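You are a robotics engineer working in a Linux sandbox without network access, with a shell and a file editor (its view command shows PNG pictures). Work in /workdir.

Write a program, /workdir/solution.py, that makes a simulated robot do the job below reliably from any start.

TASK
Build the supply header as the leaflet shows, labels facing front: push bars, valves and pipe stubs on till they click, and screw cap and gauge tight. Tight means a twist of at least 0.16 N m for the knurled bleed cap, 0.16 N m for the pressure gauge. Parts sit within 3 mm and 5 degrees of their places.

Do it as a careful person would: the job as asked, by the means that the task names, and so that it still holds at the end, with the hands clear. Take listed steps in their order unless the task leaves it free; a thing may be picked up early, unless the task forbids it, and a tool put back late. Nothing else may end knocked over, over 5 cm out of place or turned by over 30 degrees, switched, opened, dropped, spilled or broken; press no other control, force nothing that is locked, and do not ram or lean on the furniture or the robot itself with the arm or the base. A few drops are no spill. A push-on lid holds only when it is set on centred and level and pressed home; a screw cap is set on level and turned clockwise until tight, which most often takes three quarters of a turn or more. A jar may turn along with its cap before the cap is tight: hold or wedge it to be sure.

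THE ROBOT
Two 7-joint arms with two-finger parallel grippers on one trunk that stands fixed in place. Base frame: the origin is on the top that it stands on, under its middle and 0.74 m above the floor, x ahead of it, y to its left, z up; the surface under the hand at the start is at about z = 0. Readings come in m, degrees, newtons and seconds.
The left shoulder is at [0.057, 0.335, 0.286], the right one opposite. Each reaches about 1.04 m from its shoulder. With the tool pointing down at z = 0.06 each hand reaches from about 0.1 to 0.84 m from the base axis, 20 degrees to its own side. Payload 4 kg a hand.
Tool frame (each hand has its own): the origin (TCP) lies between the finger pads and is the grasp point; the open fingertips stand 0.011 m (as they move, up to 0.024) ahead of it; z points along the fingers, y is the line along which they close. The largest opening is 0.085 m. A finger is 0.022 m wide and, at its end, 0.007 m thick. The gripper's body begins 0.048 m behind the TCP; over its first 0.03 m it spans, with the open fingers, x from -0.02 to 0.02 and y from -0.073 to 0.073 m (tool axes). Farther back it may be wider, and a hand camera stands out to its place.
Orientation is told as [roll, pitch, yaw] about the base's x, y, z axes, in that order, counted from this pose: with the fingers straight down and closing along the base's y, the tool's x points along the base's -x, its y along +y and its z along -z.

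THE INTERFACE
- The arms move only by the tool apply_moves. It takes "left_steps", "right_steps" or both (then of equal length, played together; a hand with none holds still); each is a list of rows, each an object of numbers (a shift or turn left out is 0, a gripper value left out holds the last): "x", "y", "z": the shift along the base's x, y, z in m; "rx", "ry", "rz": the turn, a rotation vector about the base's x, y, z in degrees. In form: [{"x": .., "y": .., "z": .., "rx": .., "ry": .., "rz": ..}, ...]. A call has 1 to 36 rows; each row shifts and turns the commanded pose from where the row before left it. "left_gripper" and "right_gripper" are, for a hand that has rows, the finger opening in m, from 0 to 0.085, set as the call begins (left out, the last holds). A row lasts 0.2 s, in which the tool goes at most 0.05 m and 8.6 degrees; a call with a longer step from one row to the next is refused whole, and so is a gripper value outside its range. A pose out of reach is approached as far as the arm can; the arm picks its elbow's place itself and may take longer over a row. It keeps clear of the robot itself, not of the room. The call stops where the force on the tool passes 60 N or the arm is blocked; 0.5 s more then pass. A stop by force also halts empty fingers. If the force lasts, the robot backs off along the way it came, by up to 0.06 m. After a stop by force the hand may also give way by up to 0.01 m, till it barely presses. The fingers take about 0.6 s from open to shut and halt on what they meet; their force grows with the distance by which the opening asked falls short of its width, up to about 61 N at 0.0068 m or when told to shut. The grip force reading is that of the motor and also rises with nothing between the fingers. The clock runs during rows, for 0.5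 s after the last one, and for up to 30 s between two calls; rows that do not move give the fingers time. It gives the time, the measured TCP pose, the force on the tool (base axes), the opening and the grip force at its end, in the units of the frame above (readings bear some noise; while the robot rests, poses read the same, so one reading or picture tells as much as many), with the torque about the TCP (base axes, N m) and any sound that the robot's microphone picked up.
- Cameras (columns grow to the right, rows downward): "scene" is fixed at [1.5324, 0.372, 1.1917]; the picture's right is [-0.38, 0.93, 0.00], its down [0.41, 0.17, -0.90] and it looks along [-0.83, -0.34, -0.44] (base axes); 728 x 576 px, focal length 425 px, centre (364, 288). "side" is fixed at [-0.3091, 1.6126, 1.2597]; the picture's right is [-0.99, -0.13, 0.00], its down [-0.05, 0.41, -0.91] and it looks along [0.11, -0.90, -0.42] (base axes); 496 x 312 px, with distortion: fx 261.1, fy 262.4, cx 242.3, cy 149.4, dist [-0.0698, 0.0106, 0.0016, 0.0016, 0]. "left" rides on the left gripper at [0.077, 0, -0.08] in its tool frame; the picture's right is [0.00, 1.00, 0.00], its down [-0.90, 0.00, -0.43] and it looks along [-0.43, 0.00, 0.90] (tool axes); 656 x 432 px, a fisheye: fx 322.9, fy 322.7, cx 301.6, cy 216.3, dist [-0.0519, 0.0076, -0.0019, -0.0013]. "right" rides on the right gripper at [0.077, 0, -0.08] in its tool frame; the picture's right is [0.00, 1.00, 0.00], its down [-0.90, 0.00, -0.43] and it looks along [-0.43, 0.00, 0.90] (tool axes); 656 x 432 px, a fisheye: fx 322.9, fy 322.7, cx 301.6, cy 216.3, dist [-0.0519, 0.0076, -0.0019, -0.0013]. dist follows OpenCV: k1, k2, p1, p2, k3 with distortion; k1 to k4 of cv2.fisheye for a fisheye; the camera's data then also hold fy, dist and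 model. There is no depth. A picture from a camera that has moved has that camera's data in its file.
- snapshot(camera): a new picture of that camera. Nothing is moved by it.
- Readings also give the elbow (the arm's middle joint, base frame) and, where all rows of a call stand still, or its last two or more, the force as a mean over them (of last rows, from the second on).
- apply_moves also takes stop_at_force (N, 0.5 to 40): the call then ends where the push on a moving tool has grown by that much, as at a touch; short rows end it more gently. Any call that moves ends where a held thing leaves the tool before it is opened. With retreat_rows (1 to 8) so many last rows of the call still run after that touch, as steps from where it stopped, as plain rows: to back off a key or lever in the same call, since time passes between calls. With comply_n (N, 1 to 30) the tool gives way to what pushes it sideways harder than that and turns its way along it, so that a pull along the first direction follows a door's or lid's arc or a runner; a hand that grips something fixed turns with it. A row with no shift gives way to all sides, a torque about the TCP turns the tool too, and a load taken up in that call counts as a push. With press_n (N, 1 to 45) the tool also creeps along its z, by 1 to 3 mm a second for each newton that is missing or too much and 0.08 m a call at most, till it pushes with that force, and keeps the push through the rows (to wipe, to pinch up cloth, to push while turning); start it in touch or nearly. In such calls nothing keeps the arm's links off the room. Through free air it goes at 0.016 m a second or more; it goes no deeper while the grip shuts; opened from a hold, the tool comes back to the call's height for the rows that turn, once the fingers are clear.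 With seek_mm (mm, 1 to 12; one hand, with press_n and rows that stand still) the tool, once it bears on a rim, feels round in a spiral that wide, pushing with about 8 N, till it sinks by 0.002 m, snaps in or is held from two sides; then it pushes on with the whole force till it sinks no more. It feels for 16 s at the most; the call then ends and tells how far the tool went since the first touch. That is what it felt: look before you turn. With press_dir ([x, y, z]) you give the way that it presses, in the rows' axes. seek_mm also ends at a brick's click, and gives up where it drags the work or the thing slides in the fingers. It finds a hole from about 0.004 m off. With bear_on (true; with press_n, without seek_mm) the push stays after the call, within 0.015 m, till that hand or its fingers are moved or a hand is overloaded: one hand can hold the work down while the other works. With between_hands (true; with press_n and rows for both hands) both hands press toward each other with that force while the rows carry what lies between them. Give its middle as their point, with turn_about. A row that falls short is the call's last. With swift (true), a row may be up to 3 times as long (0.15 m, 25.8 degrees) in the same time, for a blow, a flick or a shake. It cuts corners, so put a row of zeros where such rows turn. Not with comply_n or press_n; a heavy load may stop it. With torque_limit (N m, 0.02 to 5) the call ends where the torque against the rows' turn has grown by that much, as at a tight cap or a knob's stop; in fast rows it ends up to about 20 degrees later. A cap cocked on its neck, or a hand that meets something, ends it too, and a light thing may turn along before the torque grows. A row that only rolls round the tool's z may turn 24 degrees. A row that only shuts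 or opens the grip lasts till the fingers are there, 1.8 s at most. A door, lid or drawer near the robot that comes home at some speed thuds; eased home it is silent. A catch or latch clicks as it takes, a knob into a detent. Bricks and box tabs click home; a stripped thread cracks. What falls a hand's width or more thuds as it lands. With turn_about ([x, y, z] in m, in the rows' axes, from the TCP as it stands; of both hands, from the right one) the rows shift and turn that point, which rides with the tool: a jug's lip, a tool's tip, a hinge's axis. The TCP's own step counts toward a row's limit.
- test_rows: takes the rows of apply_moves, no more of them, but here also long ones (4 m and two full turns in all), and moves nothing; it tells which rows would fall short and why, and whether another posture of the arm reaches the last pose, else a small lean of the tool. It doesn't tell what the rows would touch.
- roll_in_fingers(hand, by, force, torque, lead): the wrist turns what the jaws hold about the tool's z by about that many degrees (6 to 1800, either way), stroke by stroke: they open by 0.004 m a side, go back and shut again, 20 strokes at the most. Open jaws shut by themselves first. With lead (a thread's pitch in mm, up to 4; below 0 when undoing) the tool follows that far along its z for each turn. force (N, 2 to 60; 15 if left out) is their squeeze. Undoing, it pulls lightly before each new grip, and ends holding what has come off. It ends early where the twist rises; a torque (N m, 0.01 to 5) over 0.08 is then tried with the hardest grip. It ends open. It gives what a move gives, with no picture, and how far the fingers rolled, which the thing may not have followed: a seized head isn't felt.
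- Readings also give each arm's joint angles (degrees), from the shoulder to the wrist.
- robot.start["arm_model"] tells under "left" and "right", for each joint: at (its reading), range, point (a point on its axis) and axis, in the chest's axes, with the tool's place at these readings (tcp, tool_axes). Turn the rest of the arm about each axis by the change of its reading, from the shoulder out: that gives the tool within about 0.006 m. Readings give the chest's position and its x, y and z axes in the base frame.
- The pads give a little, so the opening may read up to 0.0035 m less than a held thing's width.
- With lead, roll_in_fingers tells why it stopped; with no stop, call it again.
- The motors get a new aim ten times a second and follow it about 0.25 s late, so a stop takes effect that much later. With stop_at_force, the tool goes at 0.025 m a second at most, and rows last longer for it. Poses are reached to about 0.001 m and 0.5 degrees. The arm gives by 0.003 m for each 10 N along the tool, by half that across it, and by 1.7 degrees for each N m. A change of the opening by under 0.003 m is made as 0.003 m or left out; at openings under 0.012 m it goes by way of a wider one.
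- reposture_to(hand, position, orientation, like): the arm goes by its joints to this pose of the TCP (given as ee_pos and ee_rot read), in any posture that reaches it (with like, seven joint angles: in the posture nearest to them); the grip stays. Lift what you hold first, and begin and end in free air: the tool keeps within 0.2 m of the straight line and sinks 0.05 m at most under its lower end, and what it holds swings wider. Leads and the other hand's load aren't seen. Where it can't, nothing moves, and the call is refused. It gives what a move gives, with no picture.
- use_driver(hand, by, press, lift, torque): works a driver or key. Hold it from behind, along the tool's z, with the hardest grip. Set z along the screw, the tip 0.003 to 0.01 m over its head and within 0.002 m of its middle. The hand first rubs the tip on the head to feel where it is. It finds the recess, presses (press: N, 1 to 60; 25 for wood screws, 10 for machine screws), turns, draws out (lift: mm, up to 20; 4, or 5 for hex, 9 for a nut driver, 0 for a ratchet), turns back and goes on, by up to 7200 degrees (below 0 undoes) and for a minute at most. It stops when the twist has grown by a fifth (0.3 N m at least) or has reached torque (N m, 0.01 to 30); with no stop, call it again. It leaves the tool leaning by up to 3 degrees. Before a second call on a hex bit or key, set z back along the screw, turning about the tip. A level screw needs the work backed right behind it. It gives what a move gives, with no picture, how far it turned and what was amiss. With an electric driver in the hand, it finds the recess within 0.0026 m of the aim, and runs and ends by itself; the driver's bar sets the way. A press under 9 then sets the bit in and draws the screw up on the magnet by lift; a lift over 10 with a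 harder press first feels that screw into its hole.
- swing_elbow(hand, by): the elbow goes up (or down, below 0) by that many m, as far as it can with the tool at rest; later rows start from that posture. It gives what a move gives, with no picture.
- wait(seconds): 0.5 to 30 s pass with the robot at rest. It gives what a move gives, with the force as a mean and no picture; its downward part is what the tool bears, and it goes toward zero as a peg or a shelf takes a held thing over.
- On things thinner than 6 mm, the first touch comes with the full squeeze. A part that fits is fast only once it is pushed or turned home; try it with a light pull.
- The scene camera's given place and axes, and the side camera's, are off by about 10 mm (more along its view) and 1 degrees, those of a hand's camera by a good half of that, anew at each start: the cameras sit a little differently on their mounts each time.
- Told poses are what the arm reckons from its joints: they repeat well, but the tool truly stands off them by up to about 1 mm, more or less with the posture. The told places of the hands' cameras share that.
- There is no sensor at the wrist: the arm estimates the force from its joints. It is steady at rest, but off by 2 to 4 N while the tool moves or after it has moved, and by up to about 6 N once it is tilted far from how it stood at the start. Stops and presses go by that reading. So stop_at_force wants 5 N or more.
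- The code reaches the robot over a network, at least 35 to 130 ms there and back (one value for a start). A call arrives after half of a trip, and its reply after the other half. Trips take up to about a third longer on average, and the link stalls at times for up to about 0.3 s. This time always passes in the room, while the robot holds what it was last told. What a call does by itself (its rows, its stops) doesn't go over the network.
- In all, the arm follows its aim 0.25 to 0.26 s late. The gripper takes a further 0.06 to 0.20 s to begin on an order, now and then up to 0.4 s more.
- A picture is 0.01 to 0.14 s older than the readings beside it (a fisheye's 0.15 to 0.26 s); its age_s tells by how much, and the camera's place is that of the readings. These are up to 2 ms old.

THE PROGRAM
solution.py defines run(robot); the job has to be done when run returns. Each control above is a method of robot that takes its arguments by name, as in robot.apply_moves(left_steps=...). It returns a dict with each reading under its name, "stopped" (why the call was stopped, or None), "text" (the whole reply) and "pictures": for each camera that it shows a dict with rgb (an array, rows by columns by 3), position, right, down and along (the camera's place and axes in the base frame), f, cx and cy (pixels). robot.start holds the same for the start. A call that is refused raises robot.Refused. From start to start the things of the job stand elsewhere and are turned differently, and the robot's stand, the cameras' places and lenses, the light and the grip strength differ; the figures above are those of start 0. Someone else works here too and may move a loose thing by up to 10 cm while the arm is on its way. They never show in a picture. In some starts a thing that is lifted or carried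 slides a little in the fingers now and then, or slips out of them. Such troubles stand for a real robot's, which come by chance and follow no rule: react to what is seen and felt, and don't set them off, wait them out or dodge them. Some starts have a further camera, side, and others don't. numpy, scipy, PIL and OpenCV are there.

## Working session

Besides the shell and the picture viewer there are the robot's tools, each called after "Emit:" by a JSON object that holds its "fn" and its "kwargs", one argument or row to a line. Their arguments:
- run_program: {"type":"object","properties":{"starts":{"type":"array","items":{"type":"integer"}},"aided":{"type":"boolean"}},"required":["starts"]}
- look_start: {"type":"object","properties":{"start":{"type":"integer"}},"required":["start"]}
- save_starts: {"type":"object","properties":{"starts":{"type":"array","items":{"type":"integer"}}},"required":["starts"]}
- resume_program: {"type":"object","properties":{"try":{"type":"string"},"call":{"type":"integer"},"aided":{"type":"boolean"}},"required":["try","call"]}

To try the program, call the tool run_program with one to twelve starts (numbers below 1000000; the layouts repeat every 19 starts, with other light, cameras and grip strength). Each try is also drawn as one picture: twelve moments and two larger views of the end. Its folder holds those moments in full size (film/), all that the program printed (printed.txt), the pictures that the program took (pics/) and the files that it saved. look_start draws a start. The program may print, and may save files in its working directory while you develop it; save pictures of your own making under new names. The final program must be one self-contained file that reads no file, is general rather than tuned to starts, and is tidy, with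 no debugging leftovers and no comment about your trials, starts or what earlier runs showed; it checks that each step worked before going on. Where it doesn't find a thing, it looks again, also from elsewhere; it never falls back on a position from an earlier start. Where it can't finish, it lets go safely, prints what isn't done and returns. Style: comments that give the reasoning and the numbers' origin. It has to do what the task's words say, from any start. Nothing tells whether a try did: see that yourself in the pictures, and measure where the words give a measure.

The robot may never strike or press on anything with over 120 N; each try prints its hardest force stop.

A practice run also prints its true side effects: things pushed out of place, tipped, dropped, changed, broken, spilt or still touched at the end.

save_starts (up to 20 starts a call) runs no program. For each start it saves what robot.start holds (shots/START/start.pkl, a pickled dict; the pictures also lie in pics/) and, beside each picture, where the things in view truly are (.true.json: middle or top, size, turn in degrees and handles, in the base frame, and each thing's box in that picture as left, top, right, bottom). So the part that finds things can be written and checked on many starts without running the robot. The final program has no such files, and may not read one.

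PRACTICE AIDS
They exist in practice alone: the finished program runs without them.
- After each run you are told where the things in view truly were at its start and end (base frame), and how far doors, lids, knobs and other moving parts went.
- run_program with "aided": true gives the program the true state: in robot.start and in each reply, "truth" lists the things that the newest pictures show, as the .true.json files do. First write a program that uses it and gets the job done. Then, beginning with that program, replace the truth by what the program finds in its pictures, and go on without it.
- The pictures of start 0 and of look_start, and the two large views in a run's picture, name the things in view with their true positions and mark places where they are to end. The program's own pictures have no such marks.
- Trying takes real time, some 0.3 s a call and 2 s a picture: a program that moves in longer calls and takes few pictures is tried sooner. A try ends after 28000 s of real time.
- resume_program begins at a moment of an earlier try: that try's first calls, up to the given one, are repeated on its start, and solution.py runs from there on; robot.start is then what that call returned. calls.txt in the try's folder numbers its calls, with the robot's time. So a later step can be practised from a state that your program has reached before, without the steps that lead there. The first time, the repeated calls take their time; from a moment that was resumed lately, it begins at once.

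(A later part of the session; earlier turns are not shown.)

```bash
cd /workdir; ls; ls runs | tail -30; wc -l solution.py /tmp/solution_020.py src/*; diff -rq src /tmp/src_020
```

```text
dev
pics
runs
shots
solution.py
src
start0
019_start192
019_start194
019_start195
019_start196
019_start200
019_start201
020_start202
020_start203
020_start204
020_start205
020_start206
020_start207
020_start208
020_start209
020_start210
020_start211
020_start212
020_start213
021_start214
021_start215
021_start216
021_start217
021_start218
021_start219
021_start220
021_start221
021_start222
021_start223
021_start224
021_start227
  2249 solution.py
  2042 /tmp/solution_020.py
   348 src/p1_motion.py
   239 src/p2_shapes.py
   214 src/p3_vision.py
   319 src/p4_search.py
   154 src/p5_bench.py
   425 src/p6_plan.py
   430 src/p7_work.py
  6420 total
Files src/p1_motion.py and /tmp/src_020/p1_motion.py differ
Files src/p2_shapes.py and /tmp/src_020/p2_shapes.py differ
Files src/p6_plan.py and /tmp/src_020/p6_plan.py differ
Files src/p7_work.py and /tmp/src_020/p7_work.py differ
```

```bash
cd /workdir; cp /tmp/solution_020.py solution.py; cmp solution.py runs/020_start211/solution.py && echo same; mkdir -p /workdir/dev/keep && cp -r /tmp/src_020 /workdir/dev/keep/ && cp /tmp/solution_020.py /workdir/dev/keep/; cp -r src /workdir/dev/keep/src_021; diff -u /tmp/src_020/p1_motion.py src/p1_motion.py; diff -u /tmp/src_020/p2_shapes.py src/p2_shapes.py; diff -u /tmp/src_020/p6_plan.py src/p6_plan.py; diff -u /tmp/src_020/p7_work.py src/p7_work.py
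```

```text
same
--- /tmp/src_020/p1_motion.py	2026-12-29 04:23:39.576852904 +0000
+++ src/p1_motion.py	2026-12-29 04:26:50.421808866 +0000
@@ -259,7 +259,8 @@
 
     def touch(self, goal, force):
         """Goes slowly toward the goal till it is there or meets that much force."""
-        return self.rows(self.rows_through([goal], 0.005), stop_at_force=force)
+        stride = max(0.005, np.linalg.norm((goal - self.pose)[:3, 3]) / 35)     # a call has 36 rows at most
+        return self.rows(self.rows_through([goal], stride), stop_at_force=force)
 
     def press(self, force, rows=8, **options):
         return self.rows([{}] * rows, press_n=force, press_dir=[0, 0, -1], **options)
--- /tmp/src_020/p2_shapes.py	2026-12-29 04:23:39.576812158 +0000
+++ src/p2_shapes.py	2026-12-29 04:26:50.424208934 +0000
@@ -131,11 +131,11 @@
 # face -x, which is the front, and the nipples are at the -y end.
 ROWS = {RED: 42, BLUE: -42}         # x of the hot and the cold clips on the board
 SPIGOTS, NIPPLE = (85, 28, -29), -83    # y on a bar
-BOARD_TOP, CLIP_FLOOR, CAP_HEIGHT = 18, 24, 17.6
+BOARD_END, BOARD_TOP, CLIP_FLOOR, CAP_HEIGHT = 145, 18, 24, 17.6
 
 
 def board_shape():
-    solids = [block((-80, 80), (-145, 145), (0, BOARD_TOP), WOOD)]
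+    solids = [block((-80, 80), (-BOARD_END, BOARD_END), (0, BOARD_TOP), WOOD)]
     for (colour, x), end in itertools.product(ROWS.items(), (1, -1)):
         solids.append(block((x - 18.4, x + 18.4), (90, 119) if end > 0 else (-124, -95), (18, CLIP_FLOOR), colour))
         tab = ((13.3, 24), (18.4, 24), (18.4, 44), (16.3, 44), (13.3, 40))
--- /tmp/src_020/p6_plan.py	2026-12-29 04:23:39.577086113 +0000
+++ src/p6_plan.py	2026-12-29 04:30:34.749702787 +0000
@@ -8,7 +8,7 @@
 LIFT = 0.03     # a part is then out of the rack's holes or the clips
 # Costs only rank the choices: about 1 is an easy move, 3 a tight or awkward one.
 DETOUR = 6      # setting a part down on the way, which is worth it to avoid a tight squeeze at both ends
-FIT, SET_DOWN, TIP_UP, TURN, SHOVE = range(5)
+FIT, SET_DOWN, TIP_UP, TURN, SHOVE, SWEEP = range(6)
 
 
 class Grasp:
@@ -78,10 +78,10 @@
         found.append(Grasp(kind, (0, 0, pivot), deepest(radius, 90 - tilt), azimuth + 180 * flip, tilt * (-1) ** flip))
     # Upside down, by its foot.
     found += [Grasp(kind, (0, 0, 7), 6, 0, tilt) for tilt in (165, 180, 195) if kind not in STUB.values()]
-    # To get it away from something that it stands or lies against: off the pads' middle, near one end,
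-    # or across both ends.
-    for aside, (pivot, tilt) in itertools.product((6, -6), ((length - 9, 0), (9, 180))):
-        found.append(Grasp(kind, (aside, 0, pivot), 5, 0, tilt, cost=4))
+    # To get it away from something that it stands or lies against: by its tip, also off the pads' middle;
+    # from the side near one end; or across both ends.
+    for aside, (pivot, tilt) in itertools.product((0, 6, -6), ((length - 9, 0), (9, 180))):
+        found.append(Grasp(kind, (aside, 0, pivot), 5, 0, tilt, cost=3 + abs(aside) / 6))
     for azimuth, tilt, flip, pivot in itertools.product(sides(kind), (60, 90, 120), (0, 1), (9, length - 9)):
         if length > 50:
             found.append(Grasp(kind, (0, 0, pivot), deepest(radius, 90 - tilt), azimuth + 180 * flip,
@@ -211,12 +211,12 @@
 
     def possible(self, bench):
         """Looks for a path that the arm can go in one posture, as changing it would swing the load high and fast."""
-        arm, start, end, paths = self.arm, self.tools[0], self.tools[-1], [self.tools]
-        if self.how in (FIT, SET_DOWN):
+        arm, (start, end), paths = self.arm, self.tools[:2], [self.tools]
+        if self.how in (FIT, SET_DOWN, SWEEP):
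             load = carry(inverse(start) @ self.origin, self.part.shape.skin)
             height = safe_height(arm, raised(start, LIFT), raised(end, LIFT), bench.relief(but=self.part), load)
             ends = [arm.aloft(raised(tool, LIFT), height) for tool in (start, end)]
-            paths = [[start, ends[0]] + arm.arc(*ends, long_way) + [end] for long_way in (False, True)]
+            paths = [[start, ends[0]] + arm.arc(*ends, long_way) + self.tools[1:] for long_way in (False, True)]
         for self.path in paths:
             if arm.postures([raised(start, HOVER)] + self.path, 7):
                 return True
@@ -345,6 +345,39 @@
     return moves
 
 
+def sweeps(part, bench):
+    """Moves that push a part out of the aisle between the bars, with a loose stub, held by its tip, as a rod.
+
+    Once stubs stand in the header, the wrist is too wide for the fingers themselves to get down there.
+    """
+    board, kind, relief, moves = bench.board.pose, STUB[BLUE], bench.relief(but=part), []
+    skin, middle = carry(inverse(board) @ part.pose, part.shape.skin), carry(inverse(board), part.middle)
+    if abs(middle[0]) > ROWS[RED] * MM or abs(middle[1]) > BOARD_END * MM:
+        return moves
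+    rods = [(rod, Place(kind, rod.pose, bench.arms, bench.relief(but=rod))) for rod in bench.loose
+            if rod.kind is kind and rod is not part]
+    by_tip = [(g, grasp) for g, grasp in enumerate(grasps(kind)) if not grasp.firm and grasp.pose[2, 2] < -0.99]
+    # The rod may lean a little across the aisle, or more along it, where the wrist is else out of an arm's range.
+    leans = ((0, 0), (0, 4), (20, 0), (-20, 0))
+    for end, x, yaw, (along, across) in itertools.product((1, -1), np.arange(-14, 15, 2) * MM, (0, 180), leans):
+        # From well behind the part till the rod is past the board's end, with its foot 3 mm over the board.
+        ys = end * np.linspace((end * skin[:, 1]).min() - 22 * MM, (BOARD_END + 10) * MM, 31)
+        attitude, z = turn("x", along) @ turn("y", across) @ turn("z", yaw), (BOARD_TOP + 3 + abs(along) / 8) * MM
+        way = [board @ shift(x, y, z) @ attitude for y in ys]
+        # It takes room beyond the board, and a push at the part's middle keeps it from turning off the rod.
+        landing = carry(board, skin + [0, ys[-1] - ys[0], 8 * MM])
+        cost = crowding(relief, landing) + abs(ys[-1] - ys[0]) / 0.05 + abs(x - middle[0]) / 0.002 + abs(along) / 10
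+        for g, grasp in by_tip if cost < np.inf else ():
+            points = np.vstack([carry(grasp.pose, grasp.skin), kind.shape.skin])
+            total = cost + grasp.cost + crowding(relief, np.vstack([carry(pose, points) for pose in way]))
+            tools = [pose @ grasp.pose for pose in way[::5]]
+            for a, arm in enumerate(bench.arms) if total < np.inf else ():
+                strain = max(effort(arm, tool) for tool in tools)
+                moves += [Move(SWEEP, total + strain + here.costs[a, g], rod, arm, grasp, [here.tools[a, g]] + tools,
+                               way[0]) for rod, here in rods if (a, g) in here.tools]
+    return moves
+
+
 def turnings(valve, yaw, bench):
     """Moves that turn a seated valve, which is off by this yaw, back by up to 45 degrees.
 
@@ -386,7 +419,7 @@
     # Shoving is of no use if it is the seat that no hand gets at.
     parts = [part for part in parts if not on_seat(part, seat)
              and Place(kind, seat, bench.arms, bench.relief(but=part), is_seat=True).costs.min() < np.inf]
-    best = cheapest([move for part in parts for move in shoves(part, bench)], bench)
+    best = cheapest([move for part in parts for move in shoves(part, bench) + sweeps(part, bench)], bench)
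     if best is None:
         raise Trouble(f"no {kind.name} can be got to its seat")
     return best
--- /tmp/src_020/p7_work.py	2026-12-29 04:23:39.577107647 +0000
+++ src/p7_work.py	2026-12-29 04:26:50.424780651 +0000
@@ -158,14 +158,32 @@
         move.part.pose[2, 3] = move.goal[2, 3]
         self.let_go()
 
+    @staticmethod
+    def push_along(arm, tool, way):
+        """From this pose, as far as the way goes or till what is pushed is stuck."""
+        arm.touch(shift((way[-1] - way[0])[:3, 3]) @ tool, 12)
+        P('  pushed', fmt(tool, arm.pose), arm.force)
+        # Back by a little, so as not to lift or tip the part on the way up.
+        back = tool[:3, 3] - arm.pose[:3, 3]
+        arm.move([shift(back * min(1, 4 * MM / (np.linalg.norm(back) + MM))) @ arm.pose])
+        arm.rise(HOVER)
+
     def shove(self, move, tool):
         self.descend(move, tool)
-        move.arm.touch(shift(tool[:3, 3] - move.tools[0][:3, 3]) @ move.tools[-1], 12)
-        P('  shoved', fmt(tool, move.arm.pose), move.arm.force)
-        # Back by a little, so as not to lift or tip the part on the way up.
-        back = tool[:3, 3] - move.arm.pose[:3, 3]
-        move.arm.move([shift(back * min(1, 4 * MM / (np.linalg.norm(back) + MM))) @ move.arm.pose])
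-        move.arm.rise(HOVER)
+        self.push_along(move.arm, tool, move.tools)
+        self.survey()
+
+    def sweep(self):
+        move, bench = self.move, self.bench
+        self.bring(move.goal, move.tools[1], 0.06)
+        tool = self.tool_for(move.goal, move.tools[1])
+        if self.lower(tool, 7) > 6 * MM:
+            raise Trouble(f"the {move.part.kind.name} met something on its way into the aisle")
+        self.push_along(move.arm, tool, move.tools[1:])
+        # What lay on the board is now elsewhere, and has to be looked for.
+        bench.loose = [part for part in bench.loose if part is move.part or not part.overlaps(bench.board)]
+        self.put_aside()
+        self.recover()
         self.survey()
 
     # ---- fitting
@@ -330,6 +348,8 @@
                 self.put_down(move.goal, move.tools[-1])
             elif move.how == TIP_UP:
                 self.tip_up()
+            elif move.how == SWEEP:
+                self.sweep()
             else:
                 (self.screw_tight if step.kind in SCREWED else self.click_home)(step)
                 self.inspect(step, move.part)
```

```bash
cd /workdir; sed -n 1,420p solution.py
```

```text
"""Builds the supply header in the leaflet's order.

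Both hands' cameras first go round the board. Models of the parts are fitted to these pictures, which
also calibrates the cameras and maps how high everything else stands. For each step a planner then
picks the part, the arm and the grasp; a part that lies, or that can't be fitted in any grasp that
it offers, is first set down in a better way. Each grasp is checked by the opening and in a picture,
each push by its click, each thread by its torque, and each fitted part in another picture.
"""
import copy
import functools
import itertools

import cv2
import numpy as np
from scipy import ndimage
from scipy.optimize import linear_sum_assignment
from scipy.spatial import ConvexHull
from scipy.spatial.transform import Rotation

MM = 0.001
UP = np.array([0.0, 0.0, 1.0])


class Trouble(Exception):
    """A step went wrong in a way that calls for a new look and another attempt."""


# ----------------------------------------------------------------------------------------------
# Poses (4 x 4 matrices; metres and degrees)
# ----------------------------------------------------------------------------------------------

def shift(*xyz):
    pose = np.eye(4)
    pose[:3, 3] = np.ravel(xyz)
    return pose


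def spin(vector):
    """The turn by a rotation vector in radians."""
    pose = np.eye(4)
    pose[:3, :3] = cv2.Rodrigues(np.asarray(vector, float))[0]
    return pose


def turn(axis, degrees):
    return spin(np.eye(3)["xyz".index(axis)] * np.radians(degrees))


def inverse(pose):
    back = np.eye(4)
    back[:3, :3] = pose[:3, :3].T
    back[:3, 3] = -pose[:3, 3] @ pose[:3, :3]
    return back


def carry(pose, points):
    return points @ pose[:3, :3].T + pose[:3, 3]


def raised(pose, height):
    return shift(0, 0, height) @ pose


def moved_to(pose, position):
    return shift(position - pose[:3, 3]) @ pose


def between(start, end):
    """Shift and rotation vector (radians), in base axes, that lead from one pose to another."""
    rotation = Rotation.from_matrix(end[:3, :3] @ start[:3, :3].T)
    return np.r_[end[:3, 3] - start[:3, 3], rotation.as_rotvec()]


def stepped(pose, step):
    return moved_to(spin(step[3:]) @ pose, pose[:3, 3] + step[:3])


def wrapped(degrees):
    return (degrees + 180) % 360 - 180


def heading(vector):
    return np.degrees(np.arctan2(vector[1], vector[0]))


def angle(a, b):
    return np.degrees(np.arccos(np.clip(a @ b / np.sqrt((a @ a) * (b @ b)), -1, 1)))


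def close(a, b, millimetres, degrees):
    step = between(a, b)
    return np.linalg.norm(step[:3]) < millimetres * MM and np.linalg.norm(step[3:]) < np.radians(degrees)


HAND_DOWN = np.diag([-1.0, 1.0, -1.0, 1.0])     # the tool's axes at roll = pitch = yaw = 0


def tool_pose(position, yaw=0.0, pitch=0.0):
    return shift(position) @ turn("z", yaw) @ turn("y", pitch) @ HAND_DOWN


def yaw_and_lean(tool):
    """Splits a tool's attitude into a yaw and the lean (rotation vector) that comes before it."""
    x, y, z, w = Rotation.from_matrix((tool @ HAND_DOWN)[:3, :3]).as_quat()
    yaw = wrapped(np.degrees(2 * np.arctan2(z, w)))
    return yaw, between(HAND_DOWN, turn("z", -yaw) @ tool)[3:]


# ----------------------------------------------------------------------------------------------
# The arms
# ----------------------------------------------------------------------------------------------

SWIVEL = 75     # up to this angle the elbow stays above the shoulder, and so above the leaflet


def as_row(step):
    values = np.r_[step[:3], np.degrees(step[3:])]
    return dict(zip(("x", "y", "z", "rx", "ry", "rz"), map(float, values)))


class Arm:
    """One arm: its readings, its kinematics and its moves."""

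    def __init__(self, robot, name):
        self.robot, self.name = robot, name
        model = robot.start["arm_model"][name]
        chest = shift(robot.start["chest position"])
        chest[:3, :3] = np.transpose(robot.start["chest axes"])
        self.at = np.radians(model["at"])
        self.low, self.high = np.radians(model["range"]).T
        self.points = carry(chest, np.array(model["point"]))
        self.axes = np.array(model["axis"]) @ chest[:3, :3].T
        self.axes /= np.linalg.norm(self.axes, axis=1, keepdims=True)
        self.shoulder = self.points[1]
        self.clicked = False            # since this was last reset
        self.read(robot.start)
        self.home = self.pose
        self.wrist = np.linalg.norm(self.points[5] - self.pose[:3, 3])    # behind the TCP
        self.mount = np.zeros(6)        # how its camera sits off the told place
        self.parked = False
        self.barred = []                # poses to which it has found no way

    def read(self, reply):
        self.pose = shift(reply[self.name + "_ee_pos"])
        attitude = Rotation.from_euler("xyz", reply[self.name + "_ee_rot"], degrees=True)
        self.pose[:3, :3] = attitude.as_matrix() @ HAND_DOWN[:3, :3]
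        self.joints = np.radians(reply[self.name + "_joint angles"])
        self.opening = reply[self.name + "_grip_width"]
        self.clicked |= any(line.startswith("heard") and "snap" in line for line in reply.get("text", "").split("\n"))
        return reply

    # ---- kinematics

    def chain(self, joints):
        """Tool pose, Jacobian and joint points at these joint angles."""
        link, points, axes = np.eye(4), np.zeros((7, 3)), np.zeros((7, 3))
        for i, change in enumerate(joints - self.at):
            points[i], axes[i] = carry(link, self.points[i]), link[:3, :3] @ self.axes[i]
            step = spin(self.axes[i] * change)
            step[:3, 3] = self.points[i] - step[:3, :3] @ self.points[i]
            link = link @ step
        tool = link @ self.home
        return tool, np.c_[np.cross(axes, tool[:3, 3] - points), axes].T, points

    def solve(self, goal, joints, reserve=0):
        """The joint angles for a pose by the least joint motion, as the robot's rows go; or None."""
        margin = np.radians(reserve) * (np.arange(7) != 3)
        low, high = self.low + margin, self.high - margin
        joints = np.clip(joints, low, high)
        for _ in range(40):
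            tool, jacobian, _ = self.chain(joints)
            error = between(tool, goal)
            if np.abs(error).max() < 5e-4:
                return joints
            free = np.ones(7, bool)
            for _ in range(3):
                active = jacobian * free
                step = active.T @ np.linalg.solve(active @ active.T + 1e-4 * np.eye(6), error)
                stuck = ((joints <= low) & (step < 0)) | ((joints >= high) & (step > 0))
                if not stuck.any():
                    break
                free &= ~stuck
            joints = np.clip(joints + step / max(1, np.abs(step).max() / 0.3), low, high)
        return None

    def room(self, joints):
        """Degrees from each joint to its nearer end, but for the elbow, which goes by the reach alone."""
        return np.degrees(np.delete(np.minimum(joints - self.low, self.high - joints), 3))

    def follow(self, poses, joints, reserve):
        """How handy a run through these poses is from this posture (more is better), or None if it fails.

        No joint may come within the reserve of its end, where the arm would make do by swinging its
        elbow in a way that is hard to foresee. The swivel is the elbow's angle from its highest place;
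        its reserve, if there is to be any, is 10 degrees.
        """
        swivel, least = 0, 30
        needed = np.minimum(self.room(joints) - 0.5, reserve)
        for pose in poses:
            joints = self.solve(pose, joints)
            if joints is None or (self.room(joints) < needed).any():
                return None
            elbow, wrist = self.chain(joints)[2][[3, 5]] - self.shoulder
            swivel = max(swivel, angle(np.cross(wrist, elbow), np.cross(wrist, UP)))
            least = min(least, self.room(joints).min())
        return least / 60 + np.cos(np.radians(swivel)) if swivel < SWIVEL - (10 if reserve else 0) else None

    def wrist_at(self, tool):
        return tool[:3, 3] - self.wrist * tool[:3, 2]

    def stretch(self, tool):
        """Distance from shoulder to wrist, which the elbow's range confines."""
        return np.linalg.norm(self.wrist_at(tool) - self.shoulder)

    def reaches(self, tool):
        # The elbow's ends (145 and 2 degrees) give 0.243 and 0.735 m; the rest is a reserve for
        # corrections and for the lead of the command while pressing.
        return 0.253 < self.stretch(tool) < 0.715 and not any(close(tool, pose, 60, 35) for pose in self.barred)

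    def azimuth(self, position):
        return heading(position - self.shoulder)

    def postures(self, poses, reserve):
        """Distinct postures at the first pose from which all the others follow, the handiest first."""
        tried, found, facing = [], [], np.sign(self.axes[0, 2]) * self.azimuth(self.wrist_at(poses[0]))
        for twist, roll in itertools.product((0, -50, 50), (-120, 0, 120)):
            joints = self.solve(poses[0], np.radians([facing + twist, 25, twist, 95, 0, 60, roll]), reserve)
            if joints is not None and all(np.abs(joints - other).max() > np.radians(15) for other in tried):
                tried.append(joints)
                found.append((self.follow(poses, joints, reserve), joints))
        return [joints for _, joints in sorted((entry for entry in found if entry[0]), key=lambda entry: -entry[0])]

    # ---- moves

    def rows(self, rows, grip=None, **options):
        if grip is not None:
            options[self.name + "_gripper"] = float(np.clip(grip, 0, 0.085))
        self.parked = False
        return self.read(self.robot.apply_moves(**{self.name + "_steps": rows}, **options))

    def rows_through(self, poses, stride):
        """Rows from the measured pose on; a row may be 0.05 m and 8.6 degrees long."""
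        rows = []
        for start, end in zip([self.pose] + poses, poses):
            step = between(start, end)
            count = max(np.linalg.norm(step[:3]) / stride, np.degrees(np.linalg.norm(step[3:])) / 8.4)
            count = max(1, int(np.ceil(count)))
            rows += [as_row(step / count)] * count
        return rows

    def move(self, poses, stride=0.045, grip=None, exact=True):
        """Goes through the poses in straight lines; anything that ends the move early is trouble."""
        rows = self.rows_through(list(poses), stride)
        for first in range(0, len(rows), 36):
            reply = self.rows(rows[first:first + 36], grip)
            if reply["stopped"] or (exact and "out of reach" in reply["text"]):
                raise Trouble(f"{self.name} arm: {reply['stopped'] or 'a pose was out of reach'}")

    def touch(self, goal, force):
        """Goes slowly toward the goal till it is there or meets that much force."""
        return self.rows(self.rows_through([goal], 0.005), stop_at_force=force)

    def press(self, force, rows=8, **options):
        return self.rows([{}] * rows, press_n=force, press_dir=[0, 0, -1], **options)

    def rise(self, height):
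        """Straight up and slowly, as when fingers or a part have to come clear of something."""
        self.move([raised(self.pose, height)], stride=0.015, exact=False)

    def grip(self, opening):
        """A single row that stands still lasts till the fingers are there."""
        return self.rows([{}], grip=opening)

    def can(self, poses):
        """Asks the robot itself, which also knows where the arm would meet its own body."""
        poses = poses[::-1][::len(poses) // 36 + 1][::-1]
        rows = [as_row(between(a, b)) for a, b in zip([self.pose] + poses, poses)]
        try:
            return "fall short" not in self.robot.test_rows(**{self.name + "_steps": rows})["text"]
        except self.robot.Refused:
            return False

    def arc(self, start, end, long_way):
        """Poses that swing round the arm's own foot instead of cutting across it."""
        (yaw0, lean0), (yaw1, lean1) = yaw_and_lean(start), yaw_and_lean(end)
        yaw = wrapped(yaw1 - yaw0)
        yaw -= 360 * np.sign(yaw) * long_way
        polar0, polar1 = ([np.linalg.norm((p[:3, 3] - self.shoulder)[:2]), self.azimuth(p[:3, 3]), p[2, 3]]
                          for p in (start, end))
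        change = np.subtract(polar1, polar0)
        length = np.linalg.norm([change[0], np.radians(change[1]) * max(polar0[0], polar1[0]), change[2]])
        turned = abs(yaw) + np.degrees(np.linalg.norm(lean1 - lean0))
        poses = []
        for part in np.linspace(0, 1, int(max(length / 0.085, turned / 16)) + 2)[1:]:
            radius, azimuth, z = polar0 + part * change
            position = self.shoulder * [1, 1, 0] + carry(turn("z", azimuth), np.array([radius, 0, z]))
            poses.append(shift(position) @ turn("z", yaw0 + part * yaw)
                         @ spin(lean0 + part * (lean1 - lean0)) @ HAND_DOWN)
        return poses

    def aloft(self, tool, height):
        """The pose above this one at that height at least, drawn in where that is too far."""
        high = raised(tool, max(0, height - tool[2, 3]))
        inward = (self.shoulder - high[:3, 3]) * [1, 1, 0]
        while self.stretch(high) > 0.725:
            high = shift(0.01 * inward) @ high
        return high

    def overhead(self, tool):
        """Upright under the wrist, so high that a change of posture, which may sink 0.05 m, clears the leaflet."""
        return self.aloft(tool_pose(self.wrist_at(tool) * [1, 1, 0], yaw_and_lean(tool)[0]), 0.38)

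    def travel(self, goal, height, then=(), grip=None, reserves=(3,)):
        """Up to a safe height, across and down to the goal, in a posture that suits what follows."""
        start, landing = self.aloft(self.pose, height), [self.aloft(goal, height), goal]
        for reserve, long_way in itertools.product(reserves, (False, True)):
            path = [start] + self.arc(start, landing[0], long_way) + [goal]
            if self.follow(path + list(then), self.joints, reserve) and self.can(path + list(then)):
                return self.move(path, grip=grip)
        # With a joint at its end the rise may fall a little short, which the change of posture makes good.
        self.move([start, self.overhead(self.pose)], grip=grip, exact=False)
        over = self.overhead(goal)
        onward = [over] + landing + list(then)
        for joints in (self.postures(onward, 3) or self.postures(onward, 0))[:3]:
            try:
                reply = self.read(self.robot.reposture_to(hand=self.name, position=over[:3, 3].tolist(),
                                                          orientation=[0, 0, float(yaw_and_lean(over)[0])],
                                                          like=np.degrees(joints).tolist()))
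            except self.robot.Refused:
                continue
            if reply["stopped"]:
                raise Trouble(f"{self.name} arm: {reply['stopped']}")
            if self.can(landing + list(then)):
                return self.move(landing)
        self.barred.append(goal)
        raise Trouble(f"{self.name} arm: no way to {goal[:3, 3].round(3)}")

    def park(self):
        """Stretched out to its own side, so that even its upper arm leans away from the work."""
        if not self.parked:
            # The work lies before the left shoulder, so that arm has to swing much farther aside.
            azimuth, reach, z = (80, 0.59, 0.35) if self.name == "left" else (-25, 0.36, 0.4)
            spot = self.shoulder * [1, 1, 0] + carry(turn("z", azimuth), np.array([reach, 0, z]))
            self.travel(tool_pose(spot, azimuth - 120), 0.3)
            self.parked = True



# ----------------------------------------------------------------------------------------------
# Shapes (given in mm, as measured in calibrated close-up pictures)
# ----------------------------------------------------------------------------------------------

GREY, WOOD, BRASS, COPPER, RED, BLUE, BLACK, WHITE = range(8)


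class Solid:
    """A convex piece of one colour: the planes of its faces, and points along its edges."""

    def __init__(self, corners, colour):
        self.corners, self.colour = np.array(corners, float) * MM, colour
        self.middle = self.corners.mean(axis=0)
        self.radius = np.linalg.norm(self.corners - self.middle, axis=1).max()
        hull = ConvexHull(self.corners)
        self.planes = np.unique(hull.equations.round(7), axis=0)
        points, along, faces = [], [], []
        for face, corner in itertools.product(range(len(hull.simplices)), range(3)):
            other = hull.neighbors[face, corner]
            normals = hull.equations[[face, other], :3]
            if other > face and normals[0] @ normals[1] < 0.9999:
                start, end = self.corners[np.delete(hull.simplices[face], corner)]
                length = np.linalg.norm(end - start)
                count = int(np.ceil(length / max(2 * MM, length / 40)))
                points += [start + (end - start) * (i + 0.5) / count for i in range(count)]
                along += [(end - start) / length] * count
                faces += [normals] * count
        self.points, self.along, self.faces = np.array(points), np.array(along), np.array(faces)

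    def moved(self, pose):
        other, rotation = copy.copy(self), pose[:3, :3].T
        other.corners, other.middle, other.points = (carry(pose, p) for p in (self.corners, self.middle, self.points))
        other.along, other.faces = self.along @ rotation, self.faces @ rotation
        other.planes = self.planes @ inverse(pose)
        return other

    def depth(self, origin, rays):
        """How far these unit rays go till they meet it."""
        depth = np.full(len(rays), np.inf)
        near = passing(origin, rays, self.middle, self.radius)
        if near.any():
            slope = rays[near] @ self.planes[:, :3].T + 1e-12
            reach = -(self.planes[:, :3] @ origin + self.planes[:, 3]) / slope
            enter = np.where(slope < 0, reach, 0).max(axis=1)
            leave = np.where(slope > 0, reach, np.inf).min(axis=1)
            depth[near] = np.where((enter < leave) & (enter > 0.02), enter, np.inf)    # not the camera's own case
        return depth


def passing(origin, rays, middle, radius):
    offset = middle - origin
    return offset @ offset - np.maximum(rays @ offset, 0) ** 2 < radius ** 2


def block(xs, ys, zs, colour):
    return Solid(list(itertools.product(xs, ys, zs)), colour)


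def lathe(profile, colour, y=0.0):
    """A round piece about an upright axis, from pairs of height and diameter."""
    around = np.radians(np.arange(0, 360, 12))
    return Solid([(d / 2 * np.cos(a), y + d / 2 * np.sin(a), z) for z, d in profile for a in around], colour)


class Shape:
    """Solids in a thing's own frame: z up as it stands in the header, the origin under its foot."""

    def __init__(self, solids):
        self.solids = solids
        self.corners = np.vstack([solid.corners for solid in solids])
        self.middle = (self.corners.min(axis=0) + self.corners.max(axis=0)) / 2
        self.radius = np.linalg.norm(self.corners - self.middle, axis=1).max()
```

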